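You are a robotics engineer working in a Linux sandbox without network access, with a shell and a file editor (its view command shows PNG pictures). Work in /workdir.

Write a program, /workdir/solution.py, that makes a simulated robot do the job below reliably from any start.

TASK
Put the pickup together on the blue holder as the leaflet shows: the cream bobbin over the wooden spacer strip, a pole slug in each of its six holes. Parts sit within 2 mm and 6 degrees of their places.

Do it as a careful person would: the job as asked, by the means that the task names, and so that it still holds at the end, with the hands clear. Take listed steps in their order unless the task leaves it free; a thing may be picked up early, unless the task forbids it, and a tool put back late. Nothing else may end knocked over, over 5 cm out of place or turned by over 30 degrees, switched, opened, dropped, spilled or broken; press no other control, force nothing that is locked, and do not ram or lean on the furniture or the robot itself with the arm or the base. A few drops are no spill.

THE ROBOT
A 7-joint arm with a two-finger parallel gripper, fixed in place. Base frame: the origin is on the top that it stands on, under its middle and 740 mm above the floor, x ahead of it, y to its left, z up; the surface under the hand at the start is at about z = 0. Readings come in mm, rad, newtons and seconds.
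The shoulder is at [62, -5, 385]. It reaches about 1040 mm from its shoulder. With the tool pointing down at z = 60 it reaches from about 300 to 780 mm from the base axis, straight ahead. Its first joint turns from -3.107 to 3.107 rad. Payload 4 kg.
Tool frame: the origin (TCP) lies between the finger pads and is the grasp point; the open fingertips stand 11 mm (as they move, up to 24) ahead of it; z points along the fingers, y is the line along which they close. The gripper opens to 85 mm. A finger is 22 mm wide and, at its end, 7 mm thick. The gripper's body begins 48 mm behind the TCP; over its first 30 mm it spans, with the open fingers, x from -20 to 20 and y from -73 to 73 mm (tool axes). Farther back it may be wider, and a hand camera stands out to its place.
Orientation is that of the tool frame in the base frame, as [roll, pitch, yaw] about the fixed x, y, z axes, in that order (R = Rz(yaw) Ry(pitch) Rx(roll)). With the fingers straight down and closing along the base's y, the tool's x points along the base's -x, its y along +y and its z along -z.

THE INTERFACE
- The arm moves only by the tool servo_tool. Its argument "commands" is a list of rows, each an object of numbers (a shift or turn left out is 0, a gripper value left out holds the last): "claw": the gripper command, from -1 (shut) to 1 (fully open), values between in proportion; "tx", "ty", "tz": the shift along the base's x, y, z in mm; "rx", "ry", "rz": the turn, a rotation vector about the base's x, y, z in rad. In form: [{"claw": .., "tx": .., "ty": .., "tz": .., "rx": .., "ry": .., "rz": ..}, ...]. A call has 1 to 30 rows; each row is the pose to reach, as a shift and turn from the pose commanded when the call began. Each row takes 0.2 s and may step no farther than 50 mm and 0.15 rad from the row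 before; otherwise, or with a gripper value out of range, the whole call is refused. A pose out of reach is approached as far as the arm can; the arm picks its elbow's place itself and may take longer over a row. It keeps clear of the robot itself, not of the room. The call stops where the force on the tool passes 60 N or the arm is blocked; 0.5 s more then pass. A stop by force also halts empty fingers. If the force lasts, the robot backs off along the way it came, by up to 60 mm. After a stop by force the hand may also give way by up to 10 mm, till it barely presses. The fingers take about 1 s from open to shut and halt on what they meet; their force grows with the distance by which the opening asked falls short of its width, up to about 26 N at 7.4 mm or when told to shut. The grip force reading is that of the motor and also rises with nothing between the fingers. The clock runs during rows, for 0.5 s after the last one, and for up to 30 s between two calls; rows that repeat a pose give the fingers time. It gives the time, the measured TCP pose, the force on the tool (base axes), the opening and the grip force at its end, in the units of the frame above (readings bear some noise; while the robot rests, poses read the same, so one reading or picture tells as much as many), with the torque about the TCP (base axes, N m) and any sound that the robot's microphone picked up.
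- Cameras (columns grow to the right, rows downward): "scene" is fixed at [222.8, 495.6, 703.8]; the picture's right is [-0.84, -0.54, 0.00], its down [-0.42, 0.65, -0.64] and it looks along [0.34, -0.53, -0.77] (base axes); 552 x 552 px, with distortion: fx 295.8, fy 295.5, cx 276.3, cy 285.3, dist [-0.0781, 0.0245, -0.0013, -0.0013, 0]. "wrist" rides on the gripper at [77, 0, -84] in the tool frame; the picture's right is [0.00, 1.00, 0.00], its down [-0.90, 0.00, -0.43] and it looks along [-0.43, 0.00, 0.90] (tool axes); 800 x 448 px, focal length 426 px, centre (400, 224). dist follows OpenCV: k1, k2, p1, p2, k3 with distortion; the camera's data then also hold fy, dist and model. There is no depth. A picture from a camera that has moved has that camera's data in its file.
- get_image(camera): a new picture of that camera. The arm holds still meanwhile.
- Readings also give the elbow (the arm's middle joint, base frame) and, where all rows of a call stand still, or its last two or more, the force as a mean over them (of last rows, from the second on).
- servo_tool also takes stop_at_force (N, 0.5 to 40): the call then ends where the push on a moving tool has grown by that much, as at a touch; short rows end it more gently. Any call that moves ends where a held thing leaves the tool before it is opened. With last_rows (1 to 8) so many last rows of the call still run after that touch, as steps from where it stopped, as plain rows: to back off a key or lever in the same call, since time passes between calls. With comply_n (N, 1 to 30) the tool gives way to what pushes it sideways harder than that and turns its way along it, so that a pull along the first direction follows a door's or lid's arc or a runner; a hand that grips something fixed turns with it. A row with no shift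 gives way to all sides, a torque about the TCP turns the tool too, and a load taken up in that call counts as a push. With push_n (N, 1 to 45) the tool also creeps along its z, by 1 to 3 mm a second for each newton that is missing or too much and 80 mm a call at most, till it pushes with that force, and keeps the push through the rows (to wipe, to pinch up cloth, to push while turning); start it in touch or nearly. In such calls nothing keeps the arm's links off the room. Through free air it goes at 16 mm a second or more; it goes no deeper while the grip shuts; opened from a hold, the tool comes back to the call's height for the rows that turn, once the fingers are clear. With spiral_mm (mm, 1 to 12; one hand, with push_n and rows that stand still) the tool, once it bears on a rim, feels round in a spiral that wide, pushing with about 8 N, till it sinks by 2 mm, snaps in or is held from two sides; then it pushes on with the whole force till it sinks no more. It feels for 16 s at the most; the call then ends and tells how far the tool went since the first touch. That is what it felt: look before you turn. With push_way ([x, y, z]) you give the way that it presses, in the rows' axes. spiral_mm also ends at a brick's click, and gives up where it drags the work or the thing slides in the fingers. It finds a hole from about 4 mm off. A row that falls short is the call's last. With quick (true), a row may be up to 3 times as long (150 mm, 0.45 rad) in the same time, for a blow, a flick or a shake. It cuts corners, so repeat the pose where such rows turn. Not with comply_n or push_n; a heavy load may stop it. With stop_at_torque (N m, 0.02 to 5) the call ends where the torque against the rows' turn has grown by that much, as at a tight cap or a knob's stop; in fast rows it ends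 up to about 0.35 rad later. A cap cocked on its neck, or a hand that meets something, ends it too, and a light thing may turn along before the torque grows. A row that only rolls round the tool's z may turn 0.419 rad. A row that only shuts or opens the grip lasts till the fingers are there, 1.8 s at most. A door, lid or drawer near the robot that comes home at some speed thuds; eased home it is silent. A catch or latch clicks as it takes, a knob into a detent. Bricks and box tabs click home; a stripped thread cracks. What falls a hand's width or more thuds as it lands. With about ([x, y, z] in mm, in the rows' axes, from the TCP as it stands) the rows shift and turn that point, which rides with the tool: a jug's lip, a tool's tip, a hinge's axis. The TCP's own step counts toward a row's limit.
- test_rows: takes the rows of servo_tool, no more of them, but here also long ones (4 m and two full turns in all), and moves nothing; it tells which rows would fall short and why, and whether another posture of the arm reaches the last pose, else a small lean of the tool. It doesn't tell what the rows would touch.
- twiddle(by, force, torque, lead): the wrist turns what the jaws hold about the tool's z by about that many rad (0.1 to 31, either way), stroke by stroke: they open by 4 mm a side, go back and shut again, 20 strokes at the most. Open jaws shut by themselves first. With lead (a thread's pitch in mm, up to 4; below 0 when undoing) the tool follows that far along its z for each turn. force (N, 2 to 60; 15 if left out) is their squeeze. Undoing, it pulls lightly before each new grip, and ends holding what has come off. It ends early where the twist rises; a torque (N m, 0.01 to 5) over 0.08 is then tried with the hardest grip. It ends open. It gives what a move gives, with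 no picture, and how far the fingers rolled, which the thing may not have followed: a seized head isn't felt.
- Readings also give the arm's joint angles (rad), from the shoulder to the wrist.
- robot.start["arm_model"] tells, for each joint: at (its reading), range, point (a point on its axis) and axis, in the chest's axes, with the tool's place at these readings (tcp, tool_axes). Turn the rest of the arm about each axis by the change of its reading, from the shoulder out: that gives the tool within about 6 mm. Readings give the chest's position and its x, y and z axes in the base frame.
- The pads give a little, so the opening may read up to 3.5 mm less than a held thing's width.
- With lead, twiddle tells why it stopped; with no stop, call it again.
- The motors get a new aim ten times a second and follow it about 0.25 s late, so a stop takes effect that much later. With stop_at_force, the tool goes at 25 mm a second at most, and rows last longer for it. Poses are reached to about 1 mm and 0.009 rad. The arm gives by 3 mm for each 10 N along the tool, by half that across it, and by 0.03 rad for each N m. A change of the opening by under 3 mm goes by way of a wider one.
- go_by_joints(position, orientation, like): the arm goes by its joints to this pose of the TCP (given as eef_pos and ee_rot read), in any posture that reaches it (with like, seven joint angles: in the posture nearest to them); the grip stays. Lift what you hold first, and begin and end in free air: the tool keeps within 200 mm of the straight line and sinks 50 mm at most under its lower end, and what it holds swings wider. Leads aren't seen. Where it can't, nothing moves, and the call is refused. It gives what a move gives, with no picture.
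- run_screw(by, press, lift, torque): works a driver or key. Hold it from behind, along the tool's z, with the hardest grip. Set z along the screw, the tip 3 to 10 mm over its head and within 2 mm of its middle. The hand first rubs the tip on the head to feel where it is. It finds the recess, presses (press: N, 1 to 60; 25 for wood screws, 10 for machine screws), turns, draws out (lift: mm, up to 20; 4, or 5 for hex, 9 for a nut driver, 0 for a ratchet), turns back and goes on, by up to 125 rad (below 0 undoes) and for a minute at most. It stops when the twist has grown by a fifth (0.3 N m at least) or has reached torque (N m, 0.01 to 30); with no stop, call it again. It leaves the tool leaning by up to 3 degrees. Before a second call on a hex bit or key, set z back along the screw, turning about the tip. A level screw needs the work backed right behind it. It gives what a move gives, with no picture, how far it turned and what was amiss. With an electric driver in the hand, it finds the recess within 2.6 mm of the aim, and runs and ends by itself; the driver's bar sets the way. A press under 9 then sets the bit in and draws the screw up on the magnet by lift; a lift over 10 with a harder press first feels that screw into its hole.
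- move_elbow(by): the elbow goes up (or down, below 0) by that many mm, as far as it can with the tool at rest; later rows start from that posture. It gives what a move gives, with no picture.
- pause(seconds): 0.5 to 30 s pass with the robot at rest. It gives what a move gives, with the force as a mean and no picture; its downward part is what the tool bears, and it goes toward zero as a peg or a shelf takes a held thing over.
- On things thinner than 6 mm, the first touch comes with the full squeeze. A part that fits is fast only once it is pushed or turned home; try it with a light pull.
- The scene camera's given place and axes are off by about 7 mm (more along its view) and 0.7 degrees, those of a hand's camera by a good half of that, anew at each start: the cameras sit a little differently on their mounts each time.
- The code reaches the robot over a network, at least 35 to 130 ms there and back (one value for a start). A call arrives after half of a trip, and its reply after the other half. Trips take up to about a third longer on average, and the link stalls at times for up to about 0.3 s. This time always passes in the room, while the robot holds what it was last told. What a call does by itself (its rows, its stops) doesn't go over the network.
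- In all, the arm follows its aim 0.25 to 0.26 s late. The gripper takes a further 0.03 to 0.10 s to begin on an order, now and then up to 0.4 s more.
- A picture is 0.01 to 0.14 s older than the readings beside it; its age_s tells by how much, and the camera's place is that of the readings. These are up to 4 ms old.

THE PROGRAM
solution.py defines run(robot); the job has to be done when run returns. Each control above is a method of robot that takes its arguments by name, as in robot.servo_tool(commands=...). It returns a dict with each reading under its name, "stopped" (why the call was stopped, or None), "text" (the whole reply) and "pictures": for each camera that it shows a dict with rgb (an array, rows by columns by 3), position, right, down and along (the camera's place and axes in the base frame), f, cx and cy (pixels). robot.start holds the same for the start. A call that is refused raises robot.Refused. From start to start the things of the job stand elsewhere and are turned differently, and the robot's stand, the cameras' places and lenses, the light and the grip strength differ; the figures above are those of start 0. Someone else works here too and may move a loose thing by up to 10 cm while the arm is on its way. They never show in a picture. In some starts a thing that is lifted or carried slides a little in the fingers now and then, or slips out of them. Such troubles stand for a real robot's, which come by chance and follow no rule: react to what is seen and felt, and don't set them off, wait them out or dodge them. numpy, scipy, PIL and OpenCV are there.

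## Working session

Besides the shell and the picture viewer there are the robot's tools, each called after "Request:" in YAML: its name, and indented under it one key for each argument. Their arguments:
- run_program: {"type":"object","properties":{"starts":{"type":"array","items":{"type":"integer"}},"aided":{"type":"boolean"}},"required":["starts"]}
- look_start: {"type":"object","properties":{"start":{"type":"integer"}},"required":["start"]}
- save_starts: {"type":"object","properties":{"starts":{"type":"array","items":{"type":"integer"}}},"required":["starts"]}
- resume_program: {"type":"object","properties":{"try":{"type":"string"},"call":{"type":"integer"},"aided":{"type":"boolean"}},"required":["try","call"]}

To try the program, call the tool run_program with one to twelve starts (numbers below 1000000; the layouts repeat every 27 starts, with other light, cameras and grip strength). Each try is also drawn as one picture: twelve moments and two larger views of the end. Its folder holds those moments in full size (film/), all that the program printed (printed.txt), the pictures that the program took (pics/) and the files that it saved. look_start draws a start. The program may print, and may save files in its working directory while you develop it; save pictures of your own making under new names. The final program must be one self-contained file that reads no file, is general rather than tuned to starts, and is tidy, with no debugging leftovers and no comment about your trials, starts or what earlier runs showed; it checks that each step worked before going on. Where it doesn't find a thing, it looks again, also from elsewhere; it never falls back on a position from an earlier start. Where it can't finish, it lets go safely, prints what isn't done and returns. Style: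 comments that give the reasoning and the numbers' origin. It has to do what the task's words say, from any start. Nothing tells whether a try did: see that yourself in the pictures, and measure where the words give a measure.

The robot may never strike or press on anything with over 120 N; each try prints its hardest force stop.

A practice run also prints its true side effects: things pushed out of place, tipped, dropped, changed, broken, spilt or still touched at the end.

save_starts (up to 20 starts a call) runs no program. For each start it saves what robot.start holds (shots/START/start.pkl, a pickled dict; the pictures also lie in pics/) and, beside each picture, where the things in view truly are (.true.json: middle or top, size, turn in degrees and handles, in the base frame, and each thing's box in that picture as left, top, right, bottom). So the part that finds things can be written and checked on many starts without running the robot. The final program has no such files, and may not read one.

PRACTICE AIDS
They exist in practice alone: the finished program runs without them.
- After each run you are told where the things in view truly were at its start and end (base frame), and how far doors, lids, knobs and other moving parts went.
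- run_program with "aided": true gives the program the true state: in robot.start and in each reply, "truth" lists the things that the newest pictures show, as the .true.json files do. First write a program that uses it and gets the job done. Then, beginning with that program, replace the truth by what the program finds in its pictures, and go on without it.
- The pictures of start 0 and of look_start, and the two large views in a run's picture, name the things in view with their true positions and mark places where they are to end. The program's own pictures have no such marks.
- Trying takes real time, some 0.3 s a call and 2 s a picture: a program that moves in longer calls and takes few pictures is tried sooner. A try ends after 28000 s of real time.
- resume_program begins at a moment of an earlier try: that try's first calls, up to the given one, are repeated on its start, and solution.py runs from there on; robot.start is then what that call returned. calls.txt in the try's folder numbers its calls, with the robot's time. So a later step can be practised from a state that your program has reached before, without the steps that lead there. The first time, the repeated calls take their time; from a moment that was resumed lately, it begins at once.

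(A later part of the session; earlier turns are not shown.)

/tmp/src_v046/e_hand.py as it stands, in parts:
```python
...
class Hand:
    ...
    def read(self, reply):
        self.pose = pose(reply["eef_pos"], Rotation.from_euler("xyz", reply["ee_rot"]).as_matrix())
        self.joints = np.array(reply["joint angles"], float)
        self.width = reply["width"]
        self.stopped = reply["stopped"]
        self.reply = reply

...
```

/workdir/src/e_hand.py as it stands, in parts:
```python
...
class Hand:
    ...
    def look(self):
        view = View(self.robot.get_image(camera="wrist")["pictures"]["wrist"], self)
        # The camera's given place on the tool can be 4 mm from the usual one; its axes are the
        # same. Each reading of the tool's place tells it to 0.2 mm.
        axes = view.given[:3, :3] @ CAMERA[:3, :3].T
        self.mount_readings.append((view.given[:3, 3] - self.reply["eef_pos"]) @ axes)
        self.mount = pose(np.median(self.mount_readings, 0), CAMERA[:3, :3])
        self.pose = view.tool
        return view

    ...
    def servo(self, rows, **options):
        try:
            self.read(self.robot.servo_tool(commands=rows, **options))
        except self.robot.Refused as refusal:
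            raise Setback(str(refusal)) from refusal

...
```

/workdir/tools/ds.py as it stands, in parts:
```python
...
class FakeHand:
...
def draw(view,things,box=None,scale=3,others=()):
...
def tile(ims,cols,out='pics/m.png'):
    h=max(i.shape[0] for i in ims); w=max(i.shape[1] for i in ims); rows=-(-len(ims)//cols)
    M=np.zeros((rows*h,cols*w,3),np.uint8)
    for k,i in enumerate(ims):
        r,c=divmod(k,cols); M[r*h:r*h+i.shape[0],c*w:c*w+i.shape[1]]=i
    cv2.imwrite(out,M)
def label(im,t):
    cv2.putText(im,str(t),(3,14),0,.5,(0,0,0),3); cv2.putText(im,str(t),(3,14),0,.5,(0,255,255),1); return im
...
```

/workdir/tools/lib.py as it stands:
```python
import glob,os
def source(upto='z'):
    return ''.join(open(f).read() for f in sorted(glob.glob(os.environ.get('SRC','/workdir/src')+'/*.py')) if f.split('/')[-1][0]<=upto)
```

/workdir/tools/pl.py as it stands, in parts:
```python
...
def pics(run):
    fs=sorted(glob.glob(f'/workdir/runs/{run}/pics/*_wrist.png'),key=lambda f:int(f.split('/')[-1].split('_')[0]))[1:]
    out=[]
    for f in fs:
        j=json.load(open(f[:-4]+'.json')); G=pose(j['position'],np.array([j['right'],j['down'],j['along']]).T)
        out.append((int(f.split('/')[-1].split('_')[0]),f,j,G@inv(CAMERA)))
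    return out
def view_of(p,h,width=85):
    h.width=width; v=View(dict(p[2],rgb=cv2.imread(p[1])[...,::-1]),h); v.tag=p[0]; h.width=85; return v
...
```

Request:
run_program:
  starts: [1038,1039,1040,1041,1042,1043,1044,1045,1046]

```text
start 1038: the program ran to its end; ended at 614 s after 541 calls; force stops 0; side effects: none; picture: runs/047_start1038/film.png
truly, at the start (base frame, mm): pickup baseplate middle [583.0, 477.0, 16.0], turned -69.0 degrees; bar magnet middle [311.0, 262.0, 2.0], turned 55.0 degrees; spacer strip middle [610.0, 331.0, 19.0], turned 180.0 degrees; black bobbin middle [180.0, 350.0, 6.0], turned 180.0 degrees; cream bobbin middle [470.0, 331.0, 15.0], turned 180.0 degrees; pole slug middle [352.0, 479.0, 16.0], turned 91.0 degrees; pole slug middle [452.0, 500.0, 2.0], turned 12.0 degrees; pole slug middle [314.0, 345.0, 16.0], turned 82.0 degrees; pole slug middle [420.0, 509.0, 7.0], turned 162.0 degrees; green mailer front wall middle [100.0, 257.0, 2.0], turned to 0.0 degrees (shut 90.0, open 0.0); green mailer right front ear middle [-17.0, 256.0, 2.0], turned to -0.0 degrees (shut 90.0, open 0.0); green mailer left front ear middle [217.0, 256.0, 2.0], turned to -0.0 degrees (shut 90.0, open 0.0); green mailer middle [100.0, 175.0, 2.0], turned 180.0 degrees; green mailer right outer wall middle [-29.0, 175.0, 2.0], turned to -0.0 degrees (shut 90.0, open 0.0); green mailer right wall top middle [-63.0, 175.0, 2.0], turned to -0.0 degrees (shut 90.0, open 0.0); green mailer right inner wall middle [-96.0, 175.0, 2.0], turned to -0.0 degrees (shut 90.0, open 0.0)
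truly, at the end (base frame, mm): pickup baseplate middle [469.0, 395.0, 36.0], turned 180.0 degrees; black bobbin middle [470.0, 405.0, 45.0], turned 180.0 degrees; cream bobbin middle [470.0, 386.0, 44.0], turned 180.0 degrees; pole slug middle [494.0, 385.0, 45.0], turned -169.0 degrees; pole slug middle [484.0, 385.0, 45.0], turned 36.0 degrees; pole slug middle [445.0, 386.0, 45.0], turned 116.0 degrees; pole slug middle [474.0, 385.0, 45.0], turned 8.0 degrees; pole slug middle [455.0, 385.0, 45.0], turned -105.0 degrees; pole slug middle [465.0, 386.0, 45.0], turned 73.0 degrees; pickup holder middle [470.0, 395.0, 20.0], turned 180.0 degrees; pickup parts board middle [470.0, 395.0, 9.0], turned 180.0 degrees; knob box middle [405.0, 250.0, 11.0], turned 176.0 degrees; string box middle [405.0, 172.0, 9.0], turned -177.0 degrees; tailpiece middle [520.0, 190.0, 7.0], turned 177.0 degrees; green mailer left inner wall middle [296.0, 175.0, 2.0], turned to -0.0 degrees (shut 90.0, open 0.0); green mailer left front ear middle [217.0, 256.0, 2.0], turned to -0.0 degrees (shut 90.0, open 0.0)
truly, parts that move: green mailer front wall turns from 90 (shut) to 0 (open) degrees: 0 at the start, 0 to 0 on the way, 0 at the end; green mailer right front ear turns from 90 (shut) to 0 (open) degrees: -0 at the start, -0 to -0 on the way, -0 at the end; green mailer left front ear turns from 90 (shut) to 0 (open) degrees: -0 at the start, -0 to -0 on the way, -0 at the end; green mailer right outer wall turns from 90 (shut) to 0 (open) degrees: -0 at the start, -0 to -0 on the way, -0 at the end; green mailer right wall top turns from 90 (shut) to 0 (open) degrees: -0 at the start, -0 to -0 on the way, -0 at the end; green mailer right inner wall turns from 90 (shut)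 to 0 (open) degrees: -0 at the start, -0 to -0 on the way, -0 at the end; green mailer left inner wall turns from 90 (shut) to 0 (open) degrees: -0 at the start, -0 to -0 on the way, -0 at the end; green mailer left wall top turns from 90 (shut) to 0 (open) degrees: -0 at the start, -0 to -0 on the way, -0 at the end
The pickup is put together.

start 1039: the program ran to its end; ended at 606 s after 564 calls; force stops 0; side effects: none; picture: runs/047_start1039/film.png
truly, at the start (base frame, mm): pickup baseplate middle [609.0, 480.0, 16.0], turned 72.0 degrees; bar magnet middle [550.0, 233.0, 2.0], turned -102.0 degrees; spacer strip middle [610.0, 331.0, 19.0], turned 180.0 degrees; black bobbin middle [409.0, 488.0, 14.0], turned -106.0 degrees; cream bobbin middle [583.0, 401.0, 15.0], turned 4.0 degrees; pole slug middle [304.0, 272.0, 7.0], turned -76.0 degrees; pole slug middle [330.0, 384.0, 16.0], turned -160.0 degrees; pole slug middle [456.0, 473.0, 16.0], turned 75.0 degrees; pole slug middle [336.0, 508.0, 7.0], turned -92.0 degrees; pole slug middle [362.0, 316.0, 16.0], turned 125.0 degrees; green mailer left front ear middle [217.0, 256.0, 2.0], turned to -0.0 degrees (shut 90.0, open 0.0); pickup holder middle [470.0, 395.0, 20.0], turned 180.0 degrees; pickup parts board middle [470.0, 395.0, 9.0], turned 180.0 degrees; green mailer front wall middle [100.0, 257.0, 2.0], turned to 0.0 degrees (shut 90.0, open 0.0); knob box middle [405.0, 250.0, 11.0], turned 176.0 degrees; green mailer left outer wall middle [229.0, 175.0, 2.0], turned to -0.0 degrees (shut 90.0, open 0.0)
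truly, at the end (base frame, mm): pickup baseplate middle [471.0, 395.0, 36.0], turned -179.0 degrees; black bobbin middle [471.0, 405.0, 45.0], turned -179.0 degrees; cream bobbin middle [471.0, 385.0, 44.0], turned 1.0 degrees; pole slug middle [446.0, 385.0, 45.0], turned -124.0 degrees; pole slug middle [486.0, 386.0, 45.0], turned 102.0 degrees; pole slug middle [466.0, 385.0, 45.0], turned 32.0 degrees; pole slug middle [476.0, 385.0, 45.0], turned -135.0 degrees; pole slug middle [496.0, 386.0, 45.0], turned 166.0 degrees; pole slug middle [456.0, 385.0, 45.0], turned 66.0 degrees; knob box middle [405.0, 250.0, 11.0], turned 176.0 degrees; pickup holder middle [470.0, 395.0, 20.0], turned -180.0 degrees; pickup parts board middle [470.0, 395.0, 9.0], turned -180.0 degrees; string box middle [405.0, 172.0, 9.0], turned -177.0 degrees; tailpiece middle [520.0, 190.0, 7.0], turned 177.0 degrees; green mailer left inner wall middle [296.0, 175.0, 2.0], turned to -0.0 degrees (shut 90.0, open 0.0); saddle bridge middle [583.0, 190.0, 7.0], turned -177.0 degrees
truly, parts that move: green mailer left front ear turns from 90 (shut) to 0 (open) degrees: -0 at the start, -0 to -0 on the way, -0 at the end; green mailer front wall turns from 90 (shut) to 0 (open) degrees: 0 at the start, 0 to 0 on the way, 0 at the end; green mailer left outer wall turns from 90 (shut) to 0 (open) degrees: -0 at the start, -0 to -0 on the way, -0 at the end; green mailer left inner wall turns from 90 (shut) to 0 (open) degrees: -0 at the start, -0 to -0 on the way, -0 at the end; green mailer left wall top turns from 90 (shut) to 0 (open) degrees: -0 at the start, -0 to -0 on the way, -0 at the end; green mailer left back ear turns from 90 (shut) to 0 (open) degrees: 0 at the start, 0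 to 0 on the way, 0 at the end; green mailer back wall turns from 90 (shut) to 0 (open) degrees: -0 at the start, -0 to -0 on the way, -0 at the end; green mailer right front ear turns from 90 (shut) to 0 (open) degrees: -0 at the start, -0 to -0 on the way, -0 at the end
The pickup is put together.

start 1040: the program ran to its end; ended at 670 s after 596 calls; force stops 0; side effects: none; picture: runs/047_start1040/film.png
truly, at the start (base frame, mm): pickup baseplate middle [736.0, -186.0, 17.0], turned -42.0 degrees; bar magnet middle [574.0, -211.0, 2.0], turned -84.0 degrees; spacer strip middle [665.0, -197.0, 19.0], turned 135.0 degrees; black bobbin middle [373.0, 125.0, 6.0], turned 129.0 degrees; cream bobbin middle [400.0, -39.0, 6.0], turned 119.0 degrees; pole slug middle [451.0, 170.0, 7.0], turned -145.0 degrees; pole slug middle [445.0, -30.0, 7.0], turned 151.0 degrees; pole slug middle [464.0, 187.0, 7.0], turned 140.0 degrees; pole slug middle [658.0, 13.0, 16.0], turned -5.0 degrees; pole slug middle [776.0, -58.0, 7.0], turned -103.0 degrees; pickup holder middle [612.0, -53.0, 20.0], turned 135.0 degrees; pickup parts board middle [612.0, -53.0, 9.0], turned 135.0 degrees; knob box middle [463.0, -109.0, 11.0], turned 131.0 degrees; green mailer left front ear middle [334.0, 27.0, 2.0], turned to -0.0 degrees (shut 90.0, open 0.0); green mailer left inner wall middle [333.0, -85.0, 2.0], turned to -0.0 degrees (shut 90.0, open 0.0); green mailer left wall top middle [310.0, -62.0, 2.0], turned to -0.0 degrees (shut 90.0, open 0.0)
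truly, at the end (base frame, mm): pickup baseplate middle [612.0, -52.0, 36.0], turned 135.0 degrees; black bobbin middle [618.0, -45.0, 45.0], turned 134.0 degrees; cream bobbin middle [605.0, -59.0, 44.0], turned -45.0 degrees; pole slug middle [609.0, -63.0, 45.0], turned 136.0 degrees; pole slug middle [594.0, -49.0, 45.0], turned 59.0 degrees; pole slug middle [601.0, -55.0, 45.0], turned 56.0 degrees; pole slug middle [623.0, -77.0, 45.0], turned -60.0 degrees; pole slug middle [616.0, -70.0, 45.0], turned -120.0 degrees; pole slug middle [587.0, -42.0, 45.0], turned 130.0 degrees; pickup holder middle [612.0, -53.0, 20.0], turned 135.0 degrees; pickup parts board middle [612.0, -53.0, 9.0], turned 135.0 degrees; knob box middle [463.0, -109.0, 11.0], turned 131.0 degrees; string box middle [408.0, -165.0, 9.0], turned 138.0 degrees; tailpiece middle [502.0, -233.0, 7.0], turned 132.0 degrees; saddle bridge middle [547.0, -278.0, 7.0], turned 138.0 degrees; green mailer left inner wall middle [333.0, -85.0, 2.0], turned to -0.0 degrees (shut 90.0, open 0.0)
truly, parts that move: green mailer left front ear turns from 90 (shut) to 0 (open) degrees: -0 at the start, -0 to -0 on the way, -0 at the end; green mailer left inner wall turns from 90 (shut) to 0 (open) degrees: -0 at the start, -0 to -0 on the way, -0 at the end; green mailer left wall top turns from 90 (shut) to 0 (open) degrees: -0 at the start, -0 to -0 on the way, -0 at the end; green mailer left outer wall turns from 90 (shut) to 0 (open) degrees: -0 at the start, -0 to -0 on the way, -0 at the end; green mailer left back ear turns from 90 (shut) to 0 (open) degrees: 0 at the start, 0 to 0 on the way, 0 at the end; green mailer front wall turns from 90 (shut) to 0 (open) degrees: 0 at the start, 0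 to 0 on the way, 0 at the end; green mailer back wall turns from 90 (shut) to 0 (open) degrees: -0 at the start, -0 to -0 on the way, -0 at the end; green mailer right front ear turns from 90 (shut) to 0 (open) degrees: -0 at the start, -0 to -0 on the way, -0 at the end
spacer strip: stopped in row 15: the held thing left the tool; the commanded pose is now the measured one
cream bobbin: it isn't under the fingers
pole slug: the fingers met something beside it
The pickup is put together.

start 1041: the program ran to its end; ended at 622 s after 586 calls; force stops 0; side effects: none; picture: runs/047_start1041/film.png
truly, at the start (base frame, mm): pickup baseplate middle [593.0, 418.0, 20.0], turned -126.0 degrees; bar magnet middle [519.0, 490.0, 6.0], turned -2.0 degrees; spacer strip middle [610.0, 331.0, 19.0], turned 180.0 degrees; black bobbin middle [309.0, 313.0, 15.0], turned -160.0 degrees; cream bobbin middle [506.0, 300.0, 14.0], turned -35.0 degrees; pole slug middle [272.0, 430.0, 16.0], turned 95.0 degrees; pole slug middle [416.0, 292.0, 7.0], turned -163.0 degrees; knob box middle [405.0, 250.0, 11.0], turned 176.0 degrees; pickup holder middle [470.0, 395.0, 20.0], turned 180.0 degrees; pickup parts board middle [470.0, 395.0, 9.0], turned 180.0 degrees; green mailer left front ear middle [217.0, 256.0, 2.0], turned to -0.0 degrees (shut 90.0, open 0.0); string box middle [405.0, 172.0, 9.0], turned -177.0 degrees; green mailer left inner wall middle [296.0, 175.0, 2.0], turned to -0.0 degrees (shut 90.0, open 0.0); green mailer left wall top middle [263.0, 175.0, 2.0], turned to -0.0 degrees (shut 90.0, open 0.0); green mailer left outer wall middle [229.0, 175.0, 2.0], turned to -0.0 degrees (shut 90.0, open 0.0); tailpiece middle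 [520.0, 190.0, 7.0], turned 177.0 degrees
truly, at the end (base frame, mm): pickup baseplate middle [471.0, 396.0, 36.0], turned -180.0 degrees; black bobbin middle [471.0, 406.0, 45.0], turned -179.0 degrees; cream bobbin middle [471.0, 386.0, 44.0], turned 0.0 degrees; pole slug middle [476.0, 386.0, 45.0], turned -49.0 degrees; pole slug middle [486.0, 386.0, 45.0], turned -15.0 degrees; pole slug middle [446.0, 386.0, 45.0], turned 90.0 degrees; pole slug middle [496.0, 386.0, 45.0], turned 170.0 degrees; pole slug middle [466.0, 386.0, 45.0], turned 102.0 degrees; pole slug middle [456.0, 386.0, 45.0], turned -41.0 degrees; knob box middle [405.0, 250.0, 11.0], turned 176.0 degrees; pickup holder middle [470.0, 395.0, 20.0], turned -180.0 degrees; pickup parts board middle [470.0, 395.0, 9.0], turned -180.0 degrees; string box middle [405.0, 172.0, 9.0], turned -177.0 degrees; tailpiece middle [520.0, 190.0, 7.0], turned 177.0 degrees; green mailer left inner wall middle [296.0, 175.0, 2.0], turned to -0.0 degrees (shut 90.0, open 0.0); pick tin middle [405.0, 96.0, 9.0], turned 178.0 degrees
truly, parts that move: green mailer left front ear turns from 90 (shut) to 0 (open) degrees: -0 at the start, -0 to -0 on the way, -0 at the end; green mailer left inner wall turns from 90 (shut) to 0 (open) degrees: -0 at the start, -0 to -0 on the way, -0 at the end; green mailer left wall top turns from 90 (shut) to 0 (open) degrees: -0 at the start, -0 to -0 on the way, -0 at the end; green mailer left outer wall turns from 90 (shut) to 0 (open) degrees: -0 at the start, -0 to -0 on the way, -0 at the end; green mailer left back ear turns from 90 (shut) to 0 (open) degrees: 0 at the start, 0 to 0 on the way, 0 at the end; green mailer front wall turns from 90 (shut) to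 0 (open) degrees: 0 at the start, 0 to 0 on the way, 0 at the end; green mailer back wall turns from 90 (shut) to 0 (open) degrees: -0 at the start, -0 to -0 on the way, -0 at the end; green mailer right front ear turns from 90 (shut) to 0 (open) degrees: -0 at the start, -0 to -0 on the way, -0 at the end
magnet: it slipped out of the fingers
pole slug: the fingers didn't get it
The pickup is put together.

start 1042: the program ran to its end; ended at 626 s after 464 calls; force stops 0; side effects: none; picture: runs/047_start1042/film.png
truly, at the start (base frame, mm): pickup baseplate middle [565.0, 498.0, 11.0], turned -180.0 degrees; bar magnet middle [512.0, 248.0, 2.0], turned -75.0 degrees; spacer strip middle [660.0, 331.0, 19.0], turned -180.0 degrees; black bobbin middle [658.0, 442.0, 15.0], turned 168.0 degrees; cream bobbin middle [358.0, 491.0, 13.0], turned -162.0 degrees; pole slug middle [614.0, 307.0, 16.0], turned -5.0 degrees; pole slug middle [566.0, 265.0, 7.0], turned 41.0 degrees; pole slug middle [675.0, 489.0, 7.0], turned -148.0 degrees; pole slug middle [258.0, 424.0, 7.0], turned 10.0 degrees; pole slug middle [415.0, 381.0, 16.0], turned 44.0 degrees; green mailer left front ear middle [267.0, 256.0, 2.0], turned to -0.0 degrees (shut 90.0, open 0.0); knob box middle [455.0, 250.0, 11.0], turned 176.0 degrees; green mailer left inner wall middle [346.0, 175.0, 2.0], turned to -0.0 degrees (shut 90.0, open 0.0); green mailer left wall top middle [313.0, 175.0, 2.0], turned to -0.0 degrees (shut 90.0, open 0.0); green mailer left outer wall middle [279.0, 175.0, 2.0], turned to -0.0 degrees (shut 90.0, open 0.0); pickup holder middle [520.0, 395.0, 20.0], turned -180.0 degrees
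truly, at the end (base frame, mm): pickup baseplate middle [566.0, 491.0, 19.0], turned -180.0 degrees; bar magnet middle [512.0, 248.0, 2.0], turned -75.0 degrees; spacer strip middle [660.0, 331.0, 19.0], turned 180.0 degrees; black bobbin middle [658.0, 442.0, 15.0], turned 168.0 degrees; cream bobbin middle [358.0, 491.0, 13.0], turned -162.0 degrees; pole slug middle [675.0, 489.0, 7.0], turned -148.0 degrees; pole slug middle [665.0, 519.0, 7.0], turned -124.0 degrees; pickup holder middle [520.0, 395.0, 20.0], turned 180.0 degrees; pickup parts board middle [520.0, 395.0, 9.0], turned 180.0 degrees; saddle bridge middle [633.0, 190.0, 7.0], turned -177.0 degrees; tailpiece middle [570.0, 190.0, 7.0], turned 177.0 degrees; leaflet middle [998.0, 381.0, 133.0], turned -177.0 degrees; knob box middle [455.0, 250.0, 11.0], turned 176.0 degrees; dome knob middle [633.0, 90.0, 9.0], turned -180.0 degrees; string box middle [455.0, 172.0, 9.0], turned -177.0 degrees; guitar body middle [893.0, 97.0, 32.0], turned -180.0 degrees
truly, parts that move: green mailer left front ear turns from 90 (shut) to 0 (open) degrees: -0 at the start, -0 to -0 on the way, -0 at the end; green mailer left inner wall turns from 90 (shut) to 0 (open) degrees: -0 at the start, -0 to -0 on the way, -0 at the end; green mailer left wall top turns from 90 (shut) to 0 (open) degrees: -0 at the start, -0 to -0 on the way, -0 at the end; green mailer left outer wall turns from 90 (shut) to 0 (open) degrees: -0 at the start, -0 to -0 on the way, -0 at the end; green mailer left back ear turns from 90 (shut) to 0 (open) degrees: 0 at the start, 0 to 0 on the way, 0 at the end; green mailer front wall turns from 90 (shut) to 0 (open) degrees: 0 at the start, 0 to 0 on the way, 0 at the end; green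 mailer back wall turns from 90 (shut) to 0 (open) degrees: -0 at the start, -0 to -0 on the way, -0 at the end; green mailer right front ear turns from 90 (shut) to 0 (open) degrees: -0 at the start, -0 to -0 on the way, -0 at the end
baseplate: stopped in row 5: the held thing left the tool; the commanded pose is now the measured one
baseplate: the fingers didn't get it
baseplate: it wasn't found
baseplate: it wasn't found
baseplate: it wasn't found
Stopped: the baseplate couldn't be put in.
Not in place: baseplate, spacer strip, magnet, black bobbin, cream bobbin, pole slug, pole slug, pole slug, pole slug, pole slug, pole slug.

start 1043: the program ran to its end; ended at 547 s after 522 calls; force stops 0; side effects: none; picture: runs/047_start1043/film.png
truly, at the start (base frame, mm): pickup baseplate middle [618.0, -202.0, 11.0], turned 132.0 degrees; bar magnet middle [745.0, -52.0, 10.0], turned -171.0 degrees; spacer strip middle [665.0, -197.0, 19.0], turned 135.0 degrees; black bobbin middle [530.0, -85.0, 15.0], turned 142.0 degrees; cream bobbin middle [395.0, 38.0, 11.0], turned 48.0 degrees; pole slug middle [672.0, 34.0, 7.0], turned 33.0 degrees; pole slug middle [774.0, -92.0, 16.0], turned 20.0 degrees; pole slug middle [543.0, -161.0, 7.0], turned 104.0 degrees; pole slug middle [590.0, 115.0, 7.0], turned -72.0 degrees; pole slug middle [560.0, 143.0, 7.0], turned 102.0 degrees; green mailer left front ear middle [334.0, 27.0, 2.0], turned to -0.0 degrees (shut 90.0, open 0.0); pickup holder middle [612.0, -53.0, 20.0], turned 135.0 degrees; pickup parts board middle [612.0, -53.0, 9.0], turned 135.0 degrees; green mailer front wall middle [252.0, 111.0, 2.0], turned to 0.0 degrees (shut 90.0, open 0.0); knob box middle [463.0,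 -109.0, 11.0], turned 131.0 degrees
truly, at the end (base frame, mm): pickup baseplate middle [612.0, -53.0, 36.0], turned 135.0 degrees; black bobbin middle [620.0, -46.0, 45.0], turned 135.0 degrees; cream bobbin middle [606.0, -59.0, 44.0], turned -44.0 degrees; pole slug middle [609.0, -63.0, 45.0], turned 127.0 degrees; pole slug middle [623.0, -77.0, 45.0], turned -33.0 degrees; pole slug middle [588.0, -42.0, 45.0], turned -116.0 degrees; pole slug middle [595.0, -49.0, 45.0], turned 72.0 degrees; pole slug middle [616.0, -70.0, 45.0], turned -4.0 degrees; pole slug middle [602.0, -56.0, 45.0], turned 166.0 degrees; pickup holder middle [612.0, -53.0, 20.0], turned 135.0 degrees; pickup parts board middle [612.0, -53.0, 9.0], turned 135.0 degrees; knob box middle [463.0, -109.0, 11.0], turned 131.0 degrees; string box middle [408.0, -165.0, 9.0], turned 138.0 degrees; tailpiece middle [502.0, -233.0, 7.0], turned 132.0 degrees; saddle bridge middle [547.0, -278.0, 7.0], turned 138.0 degrees; green mailer left inner wall middle [333.0, -85.0, 2.0], turned to -0.0 degrees (shut 90.0, open 0.0)
truly, parts that move: green mailer left front ear turns from 90 (shut) to 0 (open) degrees: -0 at the start, -0 to -0 on the way, -0 at the end; green mailer front wall turns from 90 (shut) to 0 (open) degrees: 0 at the start, 0 to 0 on the way, 0 at the end; green mailer left inner wall turns from 90 (shut) to 0 (open) degrees: -0 at the start, -0 to -0 on the way, -0 at the end; green mailer left wall top turns from 90 (shut) to 0 (open) degrees: -0 at the start, -0 to -0 on the way, -0 at the end; green mailer left outer wall turns from 90 (shut) to 0 (open) degrees: -0 at the start, -0 to -0 on the way, -0 at the end; green mailer left back ear turns from 90 (shut) to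 0 (open) degrees: 0 at the start, 0 to 0 on the way, 0 at the end; green mailer back wall turns from 90 (shut) to 0 (open) degrees: -0 at the start, -0 to -0 on the way, -0 at the end; green mailer right front ear turns from 90 (shut) to 0 (open) degrees: -0 at the start, -0 to -0 on the way, -0 at the end
The pickup is put together.

start 1044: the program ran to its end; ended at 677 s after 645 calls; force stops 0; side effects: none; picture: runs/047_start1044/film.png
truly, at the start (base frame, mm): pickup baseplate middle [706.0, -32.0, 20.0], turned -32.0 degrees; bar magnet middle [627.0, 53.0, 11.0], turned 49.0 degrees; spacer strip middle [665.0, -197.0, 19.0], turned 135.0 degrees; black bobbin middle [407.0, 158.0, 6.0], turned 175.0 degrees; cream bobbin middle [581.0, -162.0, 13.0], turned -98.0 degrees; pole slug middle [515.0, -17.0, 16.0], turned 104.0 degrees; pole slug middle [423.0, -55.0, 7.0], turned 49.0 degrees; pole slug middle [521.0, 7.0, 16.0], turned -73.0 degrees; thumbwheel middle [375.0, -346.0, 25.0], turned 135.0 degrees; switch tip middle [347.0, -375.0, 23.0], turned 135.0 degrees; thumbwheel middle [403.0, -318.0, 25.0], turned 135.0 degrees; thumbwheel block middle [375.0, -346.0, 15.0], turned 135.0 degrees; dome knob middle [394.0, -430.0, 9.0], turned 135.0 degrees; dome knob middle [435.0, -389.0, 9.0], turned 135.0 degrees; dome knob middle [476.0, -348.0, 9.0], turned 135.0 degrees; pick tin middle [354.0, -218.0, 9.0], turned 133.0 degrees
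truly, at the end (base frame, mm): pickup baseplate middle [612.0, -53.0, 36.0], turned 135.0 degrees; black bobbin middle [619.0, -46.0, 45.0], turned 135.0 degrees; cream bobbin middle [605.0, -60.0, 44.0], turned -45.0 degrees; pole slug middle [623.0, -77.0, 45.0], turned 38.0 degrees; pole slug middle [595.0, -49.0, 45.0], turned 31.0 degrees; pole slug middle [602.0, -56.0, 45.0], turned -110.0 degrees; pole slug middle [588.0, -43.0, 45.0], turned -85.0 degrees; pole slug middle [609.0, -63.0, 45.0], turned -5.0 degrees; pole slug middle [616.0, -70.0, 45.0], turned -120.0 degrees; pickup holder middle [612.0, -53.0, 20.0], turned 135.0 degrees; pickup parts board middle [612.0, -53.0, 9.0], turned 135.0 degrees; knob box middle [463.0, -109.0, 11.0], turned 131.0 degrees; string box middle [408.0, -165.0, 9.0], turned 138.0 degrees; tailpiece middle [502.0, -233.0, 7.0], turned 132.0 degrees; saddle bridge middle [547.0, -278.0, 7.0], turned 138.0 degrees; green mailer left inner wall middle [333.0, -85.0, 2.0], turned to -0.0 degrees (shut 90.0, open 0.0)
truly, parts that move: green mailer left front ear turns from 90 (shut) to 0 (open) degrees: -0 at the start, -0 to -0 on the way, -0 at the end; green mailer left inner wall turns from 90 (shut) to 0 (open) degrees: -0 at the start, -0 to -0 on the way, -0 at the end; green mailer left wall top turns from 90 (shut) to 0 (open) degrees: -0 at the start, -0 to -0 on the way, -0 at the end; green mailer left outer wall turns from 90 (shut) to 0 (open) degrees: -0 at the start, -0 to -0 on the way, -0 at the end; green mailer left back ear turns from 90 (shut) to 0 (open) degrees: 0 at the start, 0 to 0 on the way, 0 at the end; green mailer front wall turns from 90 (shut) to 0 (open) degrees: 0 at the start, 0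 to 0 on the way, 0 at the end; green mailer back wall turns from 90 (shut) to 0 (open) degrees: -0 at the start, -0 to -0 on the way, -0 at the end; green mailer right front ear turns from 90 (shut) to 0 (open) degrees: -0 at the start, -0 to -0 on the way, -0 at the end
The pickup is put together.

start 1045: the program ran to its end; ended at 851 s after 653 calls; force stops 0; side effects: none; picture: runs/047_start1045/film.png
truly, at the start (base frame, mm): pickup baseplate middle [625.0, 413.0, 20.0], turned -35.0 degrees; bar magnet middle [671.0, 302.0, 10.0], turned 109.0 degrees; spacer strip middle [610.0, 331.0, 19.0], turned -180.0 degrees; black bobbin middle [290.0, 268.0, 6.0], turned 166.0 degrees; cream bobbin middle [493.0, 211.0, 9.0], turned 77.0 degrees; pole slug middle [240.0, 492.0, 7.0], turned -114.0 degrees; pole slug middle [230.0, 466.0, 7.0], turned 85.0 degrees; pole slug middle [189.0, 417.0, 7.0], turned 54.0 degrees; pole slug middle [534.0, 521.0, 7.0], turned -21.0 degrees; pole slug middle [462.0, 220.0, 7.0], turned 125.0 degrees; green mailer front wall middle [100.0, 257.0, 2.0], turned to 0.0 degrees (shut 90.0, open 0.0); green mailer left front ear middle [217.0, 256.0, 2.0], turned to -0.0 degrees (shut 90.0, open 0.0); green mailer middle [100.0, 175.0, 2.0], turned 180.0 degrees; green mailer left outer wall middle [229.0, 175.0, 2.0], turned to -0.0 degrees (shut 90.0, open 0.0); green mailer right outer wall middle [-29.0, 175.0, 2.0], turned to -0.0 degrees (shut 90.0, open 0.0); green mailer left wall top middle [263.0, 175.0, 2.0], turned to -0.0 degrees (shut 90.0, open 0.0)
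truly, at the end (base frame, mm): pickup baseplate middle [470.0, 395.0, 36.0], turned -180.0 degrees; black bobbin middle [471.0, 405.0, 45.0], turned 180.0 degrees; cream bobbin middle [471.0, 385.0, 44.0], turned 0.0 degrees; pole slug middle [446.0, 385.0, 45.0], turned 126.0 degrees; pole slug middle [495.0, 386.0, 45.0], turned 17.0 degrees; pole slug middle [485.0, 386.0, 45.0], turned 45.0 degrees; pole slug middle [475.0, 386.0, 45.0], turned -135.0 degrees; pole slug middle [455.0, 385.0, 45.0], turned -76.0 degrees; pole slug middle [465.0, 385.0, 45.0], turned 164.0 degrees; knob box middle [405.0, 250.0, 11.0], turned 176.0 degrees; pickup holder middle [470.0, 395.0, 20.0], turned 180.0 degrees; pickup parts board middle [470.0, 395.0, 9.0], turned 180.0 degrees; string box middle [405.0, 172.0, 9.0], turned -177.0 degrees; tailpiece middle [509.0, 156.0, 7.0], turned 161.0 degrees; green mailer left inner wall middle [296.0, 175.0, 2.0], turned to -0.0 degrees (shut 90.0, open 0.0); saddle bridge middle [583.0, 190.0, 7.0], turned -177.0 degrees
truly, parts that move: green mailer front wall turns from 90 (shut) to 0 (open) degrees: 0 at the start, 0 to 0 on the way, 0 at the end; green mailer left front ear turns from 90 (shut) to 0 (open) degrees: -0 at the start, -0 to -0 on the way, -0 at the end; green mailer left outer wall turns from 90 (shut) to 0 (open) degrees: -0 at the start, -0 to -0 on the way, -0 at the end; green mailer right outer wall turns from 90 (shut) to 0 (open) degrees: -0 at the start, -0 to -0 on the way, -0 at the end; green mailer left wall top turns from 90 (shut) to 0 (open) degrees: -0 at the start, -0 to -0 on the way, -0 at the end; green mailer left inner wall turns from 90 (shut) to 0 (open) degrees: -0 at the start, -0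 to -0 on the way, -0 at the end; green mailer left back ear turns from 90 (shut) to 0 (open) degrees: 0 at the start, 0 to 0 on the way, 0 at the end; green mailer back wall turns from 90 (shut) to 0 (open) degrees: -0 at the start, -0 to -0 on the way, -0 at the end
pole slug: the fingers didn't get it
pole slug: the fingers didn't get it
pole slug: stopped in row 14: the held thing left the tool; the commanded pose is now the measured one
The pickup is put together.

start 1046: the program ran to its end; ended at 694 s after 602 calls; force stops 0; side effects: none; picture: runs/047_start1046/film.png
truly, at the start (base frame, mm): pickup baseplate middle [649.0, 482.0, 16.0], turned -42.0 degrees; bar magnet middle [648.0, 287.0, 2.0], turned 17.0 degrees; spacer strip middle [610.0, 331.0, 19.0], turned 180.0 degrees; black bobbin middle [184.0, 447.0, 6.0], turned 59.0 degrees; cream bobbin middle [518.0, 269.0, 6.0], turned 42.0 degrees; pole slug middle [655.0, 356.0, 16.0], turned -132.0 degrees; pole slug middle [231.0, 483.0, 7.0], turned 68.0 degrees; pole slug middle [428.0, 470.0, 16.0], turned 42.0 degrees; pole slug middle [570.0, 431.0, 16.0], turned 33.0 degrees; pole slug middle [379.0, 316.0, 16.0], turned 112.0 degrees; pole slug middle [341.0, 249.0, 7.0], turned 34.0 degrees; pickup holder middle [470.0, 395.0, 20.0], turned 180.0 degrees; pickup parts board middle [470.0, 395.0, 9.0], turned 180.0 degrees; green mailer left front ear middle [217.0, 256.0, 2.0], turned to -0.0 degrees (shut 90.0, open 0.0); knob box middle [405.0, 250.0, 11.0], turned 176.0 degrees; green mailer front wall middle [100.0, 257.0, 2.0], turned to 0.0 degrees (shut 90.0, open 0.0)
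truly, at the end (base frame, mm): pickup baseplate middle [471.0, 396.0, 36.0], turned -180.0 degrees; black bobbin middle [471.0, 405.0, 45.0], turned 0.0 degrees; cream bobbin middle [471.0, 386.0, 44.0], turned 0.0 degrees; pole slug middle [446.0, 385.0, 45.0], turned -164.0 degrees; pole slug middle [456.0, 386.0, 45.0], turned -29.0 degrees; pole slug middle [486.0, 386.0, 45.0], turned -157.0 degrees; pole slug middle [477.0, 386.0, 45.0], turned -20.0 degrees; pole slug middle [496.0, 386.0, 45.0], turned 77.0 degrees; pole slug middle [467.0, 386.0, 45.0], turned 18.0 degrees; knob box middle [405.0, 250.0, 11.0], turned 176.0 degrees; pickup holder middle [470.0, 395.0, 20.0], turned 180.0 degrees; pickup parts board middle [470.0, 395.0, 9.0], turned 180.0 degrees; string box middle [405.0, 172.0, 9.0], turned -177.0 degrees; tailpiece middle [508.0, 177.0, 7.0], turned 160.0 degrees; saddle bridge middle [583.0, 190.0, 7.0], turned -177.0 degrees; green mailer left inner wall middle [296.0, 175.0, 2.0], turned to -0.0 degrees (shut 90.0, open 0.0)
truly, parts that move: green mailer left front ear turns from 90 (shut) to 0 (open) degrees: -0 at the start, -0 to -0 on the way, -0 at the end; green mailer front wall turns from 90 (shut) to 0 (open) degrees: 0 at the start, 0 to 0 on the way, 0 at the end; green mailer left inner wall turns from 90 (shut) to 0 (open) degrees: -0 at the start, -0 to -0 on the way, -0 at the end; green mailer left wall top turns from 90 (shut) to 0 (open) degrees: -0 at the start, -0 to -0 on the way, -0 at the end; green mailer left outer wall turns from 90 (shut) to 0 (open) degrees: -0 at the start, -0 to -0 on the way, -0 at the end; green mailer left back ear turns from 90 (shut) to 0 (open) degrees: 0 at the start, 0 to 0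 on the way, 0 at the end; green mailer back wall turns from 90 (shut) to 0 (open) degrees: -0 at the start, -0 to -0 on the way, -0 at the end; green mailer right front ear turns from 90 (shut) to 0 (open) degrees: -0 at the start, -0 to -0 on the way, -0 at the end
pole slug: stopped in row 8: the held thing left the tool; the commanded pose is now the measured one
The pickup is put together.
```

View /workdir/runs/047_start1042/film.png

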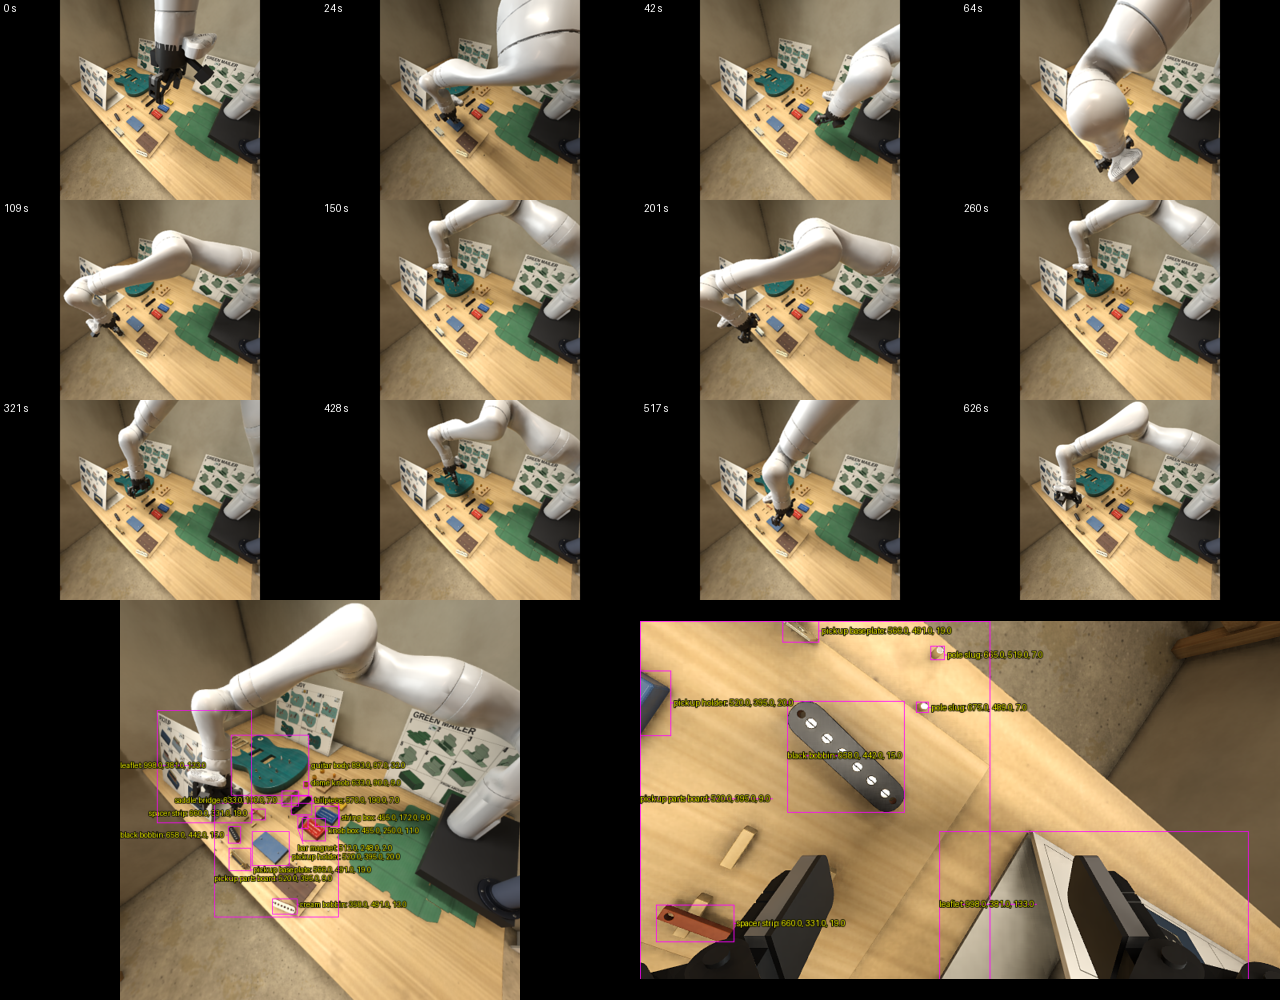

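```bash
cd /workdir && cat tools/pl.py tools/ds.py; sed -n 1,140p runs/047_start1042/calls.txt | tr '\n' ';' | sed 's/servo_tool/S/g; s/get_image/I/g'
```

```text
# loader for unaided runs: pictures from pics/, calibration redone
exec(open('/workdir/tools/ds.py').read())
import json
HOLD=[((611.9,-52.8),135),((470,395.1),180),((520,395),180),((470.2,88.6),135)]
class FakeBench: pass
def pics(run):
    fs=sorted(glob.glob(f'/workdir/runs/{run}/pics/*_wrist.png'),key=lambda f:int(f.split('/')[-1].split('_')[0]))[1:]
    out=[]
    for f in fs:
        j=json.load(open(f[:-4]+'.json')); G=pose(j['position'],np.array([j['right'],j['down'],j['along']]).T)
        out.append((int(f.split('/')[-1].split('_')[0]),f,j,G@inv(CAMERA)))
    return out
def view_of(p,h,width=85):
    h.width=width; v=View(dict(p[2],rgb=cv2.imread(p[1])[...,::-1]),h); v.tag=p[0]; h.width=85; return v
def explore(run):
    P=pics(run); h=FakeHand(); tip=np.array([apply(p[3],[0,0,24.2]) for p in P])
    k=np.flatnonzero(abs(tip[:,2]-24.7)<2)[0]; xy,yaw=min(HOLD,key=lambda o:np.linalg.norm(tip[k,:2]-o[0]))
    b=FakeBench(); b.hand=h; b.holder=pose([*tip[k,:2],BOARD_TOP],rot_z(np.radians(yaw)))
    V=[view_of(p,h) for p in P[k-6:k]]; calibrate_on_holder(b,V,(24,20,16,12,8,6,4,3,2,2))
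    V+=[view_of(p,h,0) for p in P[k:k+2]]; b.holder[2,3]=P[k][3][2,3]-24.2-16
    calibrate_on_holder(b,V,(6,4,3,2,2,1.5,1.5))
    V+=[view_of(p,h) for p in P[k+2:k+20]]; calibrate_on_holder(b,V,(3,2,1.5,1.5))
    return P,h,b,Terrain(b.holder,V),V
TR=pickle.load(open('/workdir/tools/truth.pkl','rb'))
def truth_of(run): return TR[int(run.split('start')[1])%27]
def cached(run):
    f=f'/workdir/runs/{run}/cal.pkl'
    if not os.path.exists(f):
        P,h,b,t,V=explore(run); pickle.dump((P,h.mount_error,b.holder,[(v.tag,v.width) for v in V]),open(f,'wb')); return P,h,t,V
    P,m,H,tags=pickle.load(open(f,'rb')); h=FakeHand(); h.mount_error=m; by={p[0]:p for p in P}
    V=[view_of(by[k],h,w) for k,w in tags]
    return P,h,Terrain(H,V),V
def close_of(P,h,c,after=70):
    """first three successive near pictures aimed at c"""
    def aimed(p):
        e=np.array(p[2]['position']); d=c-e; n=np.linalg.norm(d)
        return 150<n<260 and d@p[2]['along']/n>0.85 and apply(p[3],[0,0,11])[2]>50
    for i in range(len(P)-2):
        if P[i][0]>after and all(aimed(p) for p in P[i:i+3]) and P[i+2][0]-P[i][0]<9 and all(abs(np.linalg.norm(c-np.array(p[2]['position']))-175)<4 or k!=1 for k,p in enumerate(P[i:i+3])):
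            return [view_of(p,h) for p in P[i:i+3]]
ALLRUNS=[os.path.basename(d) for d in sorted(glob.glob('/workdir/runs/03*')) if os.path.isdir(d+'/pics')]
def seat_views(P,h,H):
    tip=np.array([apply(p[3],[0,0,24.2]) for p in P])
    c=[i for i in range(25,len(P)-1) if abs(tip[i,2]-38.8)<2.5 and np.linalg.norm(tip[i,:2]-H[:2,3])<14 and tip[i-1,2]>60 and tip[i+1,2]>45 and np.linalg.norm(tip[i-1]-tip[i])>35]
    return [view_of(p,h) for p in P[c[-1]-3:c[-1]]] if c else None
import sys,pickle,time,glob,os
sys.path.insert(0,'/workdir/tools')
from lib import source
exec(source())
np.set_printoptions(precision=2,suppress=True,linewidth=200)
class FakeHand:
    def __init__(s): s.mount=CAMERA; s.mount_error=np.eye(4); s.width=85; s.spin=0; s.pose=pose([450,200,200],POINT_DOWN)
def load(path,name='log.pkl',keep=lambda tag:True):
    d=pickle.load(open(path+'/'+name,'rb')); h=FakeHand(); V=[]; h.mount_error=d['mount']; h.mount=d.get('given_mount',CAMERA)
    for l in d['log']:
        if not keep(l['tag']): continue
        h.width=l['width']; G=l['given']
        pic=dict(rgb=cv2.imdecode(l['jpg'],1),right=G[:3,0],down=G[:3,1],along=G[:3,2],position=G[:3,3],f=l['f'],cx=l['centre'][0]+.5,cy=l['centre'][1]+.5)
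        v=View(pic,h); v.tag=l.get('tag'); v.truth=l.get('truth'); V.append(v)
    h.width=85
    return d,h,V
def draw(view,things,box=None,scale=3,others=()):
    im=cv2.resize(view.rgb[...,::-1],None,fx=scale,fy=scale,interpolation=cv2.INTER_CUBIC)
    for k,(shape,T) in enumerate(things):
        _,_,px,_,_=edges_in_view(view,shape,T,others)
        for p in px: cv2.circle(im,tuple(np.round(((p+.5)*scale-.5)*16).astype(int).tolist()),16,[(0,0,255),(0,255,0),(255,0,255),(255,255,0)][k%4],-1,cv2.LINE_AA,4)
    if box is not None:
        c,(w,h)=box; x,y=int((c[0]-w/2)*scale),int((c[1]-h/2)*scale); im=cv2.copyMakeBorder(im,900*scale,900*scale,900*scale,900*scale,cv2.BORDER_CONSTANT)
        x=int(np.clip(x,-900*scale,1200*scale)); y=int(np.clip(y,-900*scale,900*scale))
        im=im[y+900*scale:y+900*scale+h*scale,x+900*scale:x+900*scale+w*scale].copy()
    return im
def tile(ims,cols,out='pics/m.png'):
    h=max(i.shape[0] for i in ims); w=max(i.shape[1] for i in ims); rows=-(-len(ims)//cols)
    M=np.zeros((rows*h,cols*w,3),np.uint8)
    for k,i in enumerate(ims):
        r,c=divmod(k,cols); M[r*h:r*h+i.shape[0],c*w:c*w+i.shape[1]]=i
    cv2.imwrite(out,M)
def label(im,t):
    cv2.putText(im,str(t),(3,14),0,.5,(0,0,0),3); cv2.putText(im,str(t),(3,14),0,.5,(0,255,255),1); return im
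SH={'pickup baseplate':(baseplate_shape(),22),'spacer strip':(spacer_shape(),4),'bar magnet':(magnet_shape(),4),'black bobbin':(bobbin_shape(True),12),'cream bobbin':(bobbin_shape(False),12),'pole slug':(slug_shape(),14)}
def first_truth(d):
    out=[]
    for t in d['truth']:
        if t['name'] in SH and not any(o['name']==t['name'] and (t['name']!='pole slug' or np.linalg.norm(np.subtract(o['centre'],t['centre']))<4 or sum(q['name']=='pole slug' for q in out)>=6) for o in out): out.append(t)
    return out
1 2.4 s S;2 2.5 s I;3 4.8 s S;4 4.8 s I;5 7.5 s S;6 7.5 s I;7 9.8 s S;8 9.9 s I;9 13.1 s S;10 13.2 s I;11 16.0 s S;12 16.1 s I;13 18.7 s S;14 18.8 s I;15 20.7 s S;16 21.9 s S;17 24.4 s S;18 24.5 s I;19 25.3 s S;20 25.4 s I;21 27.2 s S;22 30.3 s S;23 33.5 s S;24 33.6 s I;25 36.2 s S;26 36.3 s I;27 37.7 s S;28 37.8 s I;29 39.0 s S;30 39.1 s I;31 40.3 s S;32 40.4 s I;33 41.6 s S;34 41.7 s I;35 45.7 s S;36 45.8 s I;37 47.2 s S;38 47.4 s I;39 48.8 s S;40 48.9 s I;41 50.3 s S;42 50.4 s I;43 51.6 s S;44 51.7 s I;45 53.3 s S;46 53.4 s I;47 57.2 s S;48 57.3 s I;49 58.6 s S;50 58.7 s I;51 60.0 s S;52 60.1 s I;53 61.4 s S;54 61.4 s I;55 62.6 s S;56 62.7 s I;57 64.0 s S;58 64.0 s I;59 97.2 s S;60 97.3 s I;61 99.6 s S;62 99.7 s I;63 100.9 s S;64 101.0 s I;65 103.6 s S;66 105.3 s S;67 107.3 s S;68 107.4 s I;69 108.2 s S;70 108.3 s I;71 109.2 s S;72 111.5 s S;73 111.6 s I;74 113.5 s S;75 114.7 s S;76 116.6 s S;77 117.8 s S;78 119.2 s S;79 121.0 s S;80 123.8 s S;81 123.9 s I;82 125.1 s S;83 125.2 s I;84 126.2 s S;85 126.3 s I;86 130.0 s S;87 130.1 s I;88 131.1 s S;89 131.2 s I;90 132.3 s S;91 132.3 s I;92 134.1 s S;93 134.2 s I;94 135.2 s S;95 135.3 s I;96 136.4 s S;97 136.5 s I;98 150.5 s S;99 150.6 s I;100 152.5 s S;101 152.6 s I;102 154.0 s S;103 154.1 s I;104 155.3 s S;105 155.4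 s I;106 156.6 s S;107 156.7 s I;108 157.9 s S;109 158.0 s I;110 162.2 s S;111 162.3 s I;112 164.2 s S;113 164.3 s I;114 165.6 s S;115 165.7 s I;116 166.9 s S;117 166.9 s I;118 168.3 s S;119 168.4 s I;120 170.0 s S;121 170.1 s I;122 173.2 s S;123 173.3 s I;124 175.2 s S;125 175.3 s I;126 176.5 s S;127 176.6 s I;128 178.0 s S;129 178.1 s I;130 179.4 s S;131 179.5 s I;132 180.7 s S;133 180.8 s I;134 201.0 s S;135 201.1 s I;136 202.4 s S;137 202.5 s I;138 203.7 s S;139 203.8 s I;140 207.3 s S;
```

```bash
cd /workdir && cat > /tmp/a.py <<'E'
exec(open('/workdir/tools/pl.py').read())
P=pics('047_start1042'); h=FakeHand()
ims=[]
for p in P:
    if 59<=p[0]<=100 or 134<=p[0]<=140:
        v=view_of(p,h); c=np.array([566,494,14.])
        L=(c-np.array(p[2]['position']))@np.array([p[2]['right'],p[2]['down'],p[2]['along']]).T
        px=np.array([400,224])+p[2]['f']*L[:2]/L[2]
        if not(0<px[0]<800 and 0<px[1]<448): continue
        ims.append(label(draw(v,[],(px,(300,220)),1),p[0]))
tile(ims[:16],4)
E
timeout 200 python3 /tmp/a.py
```

```text
(no output)
```

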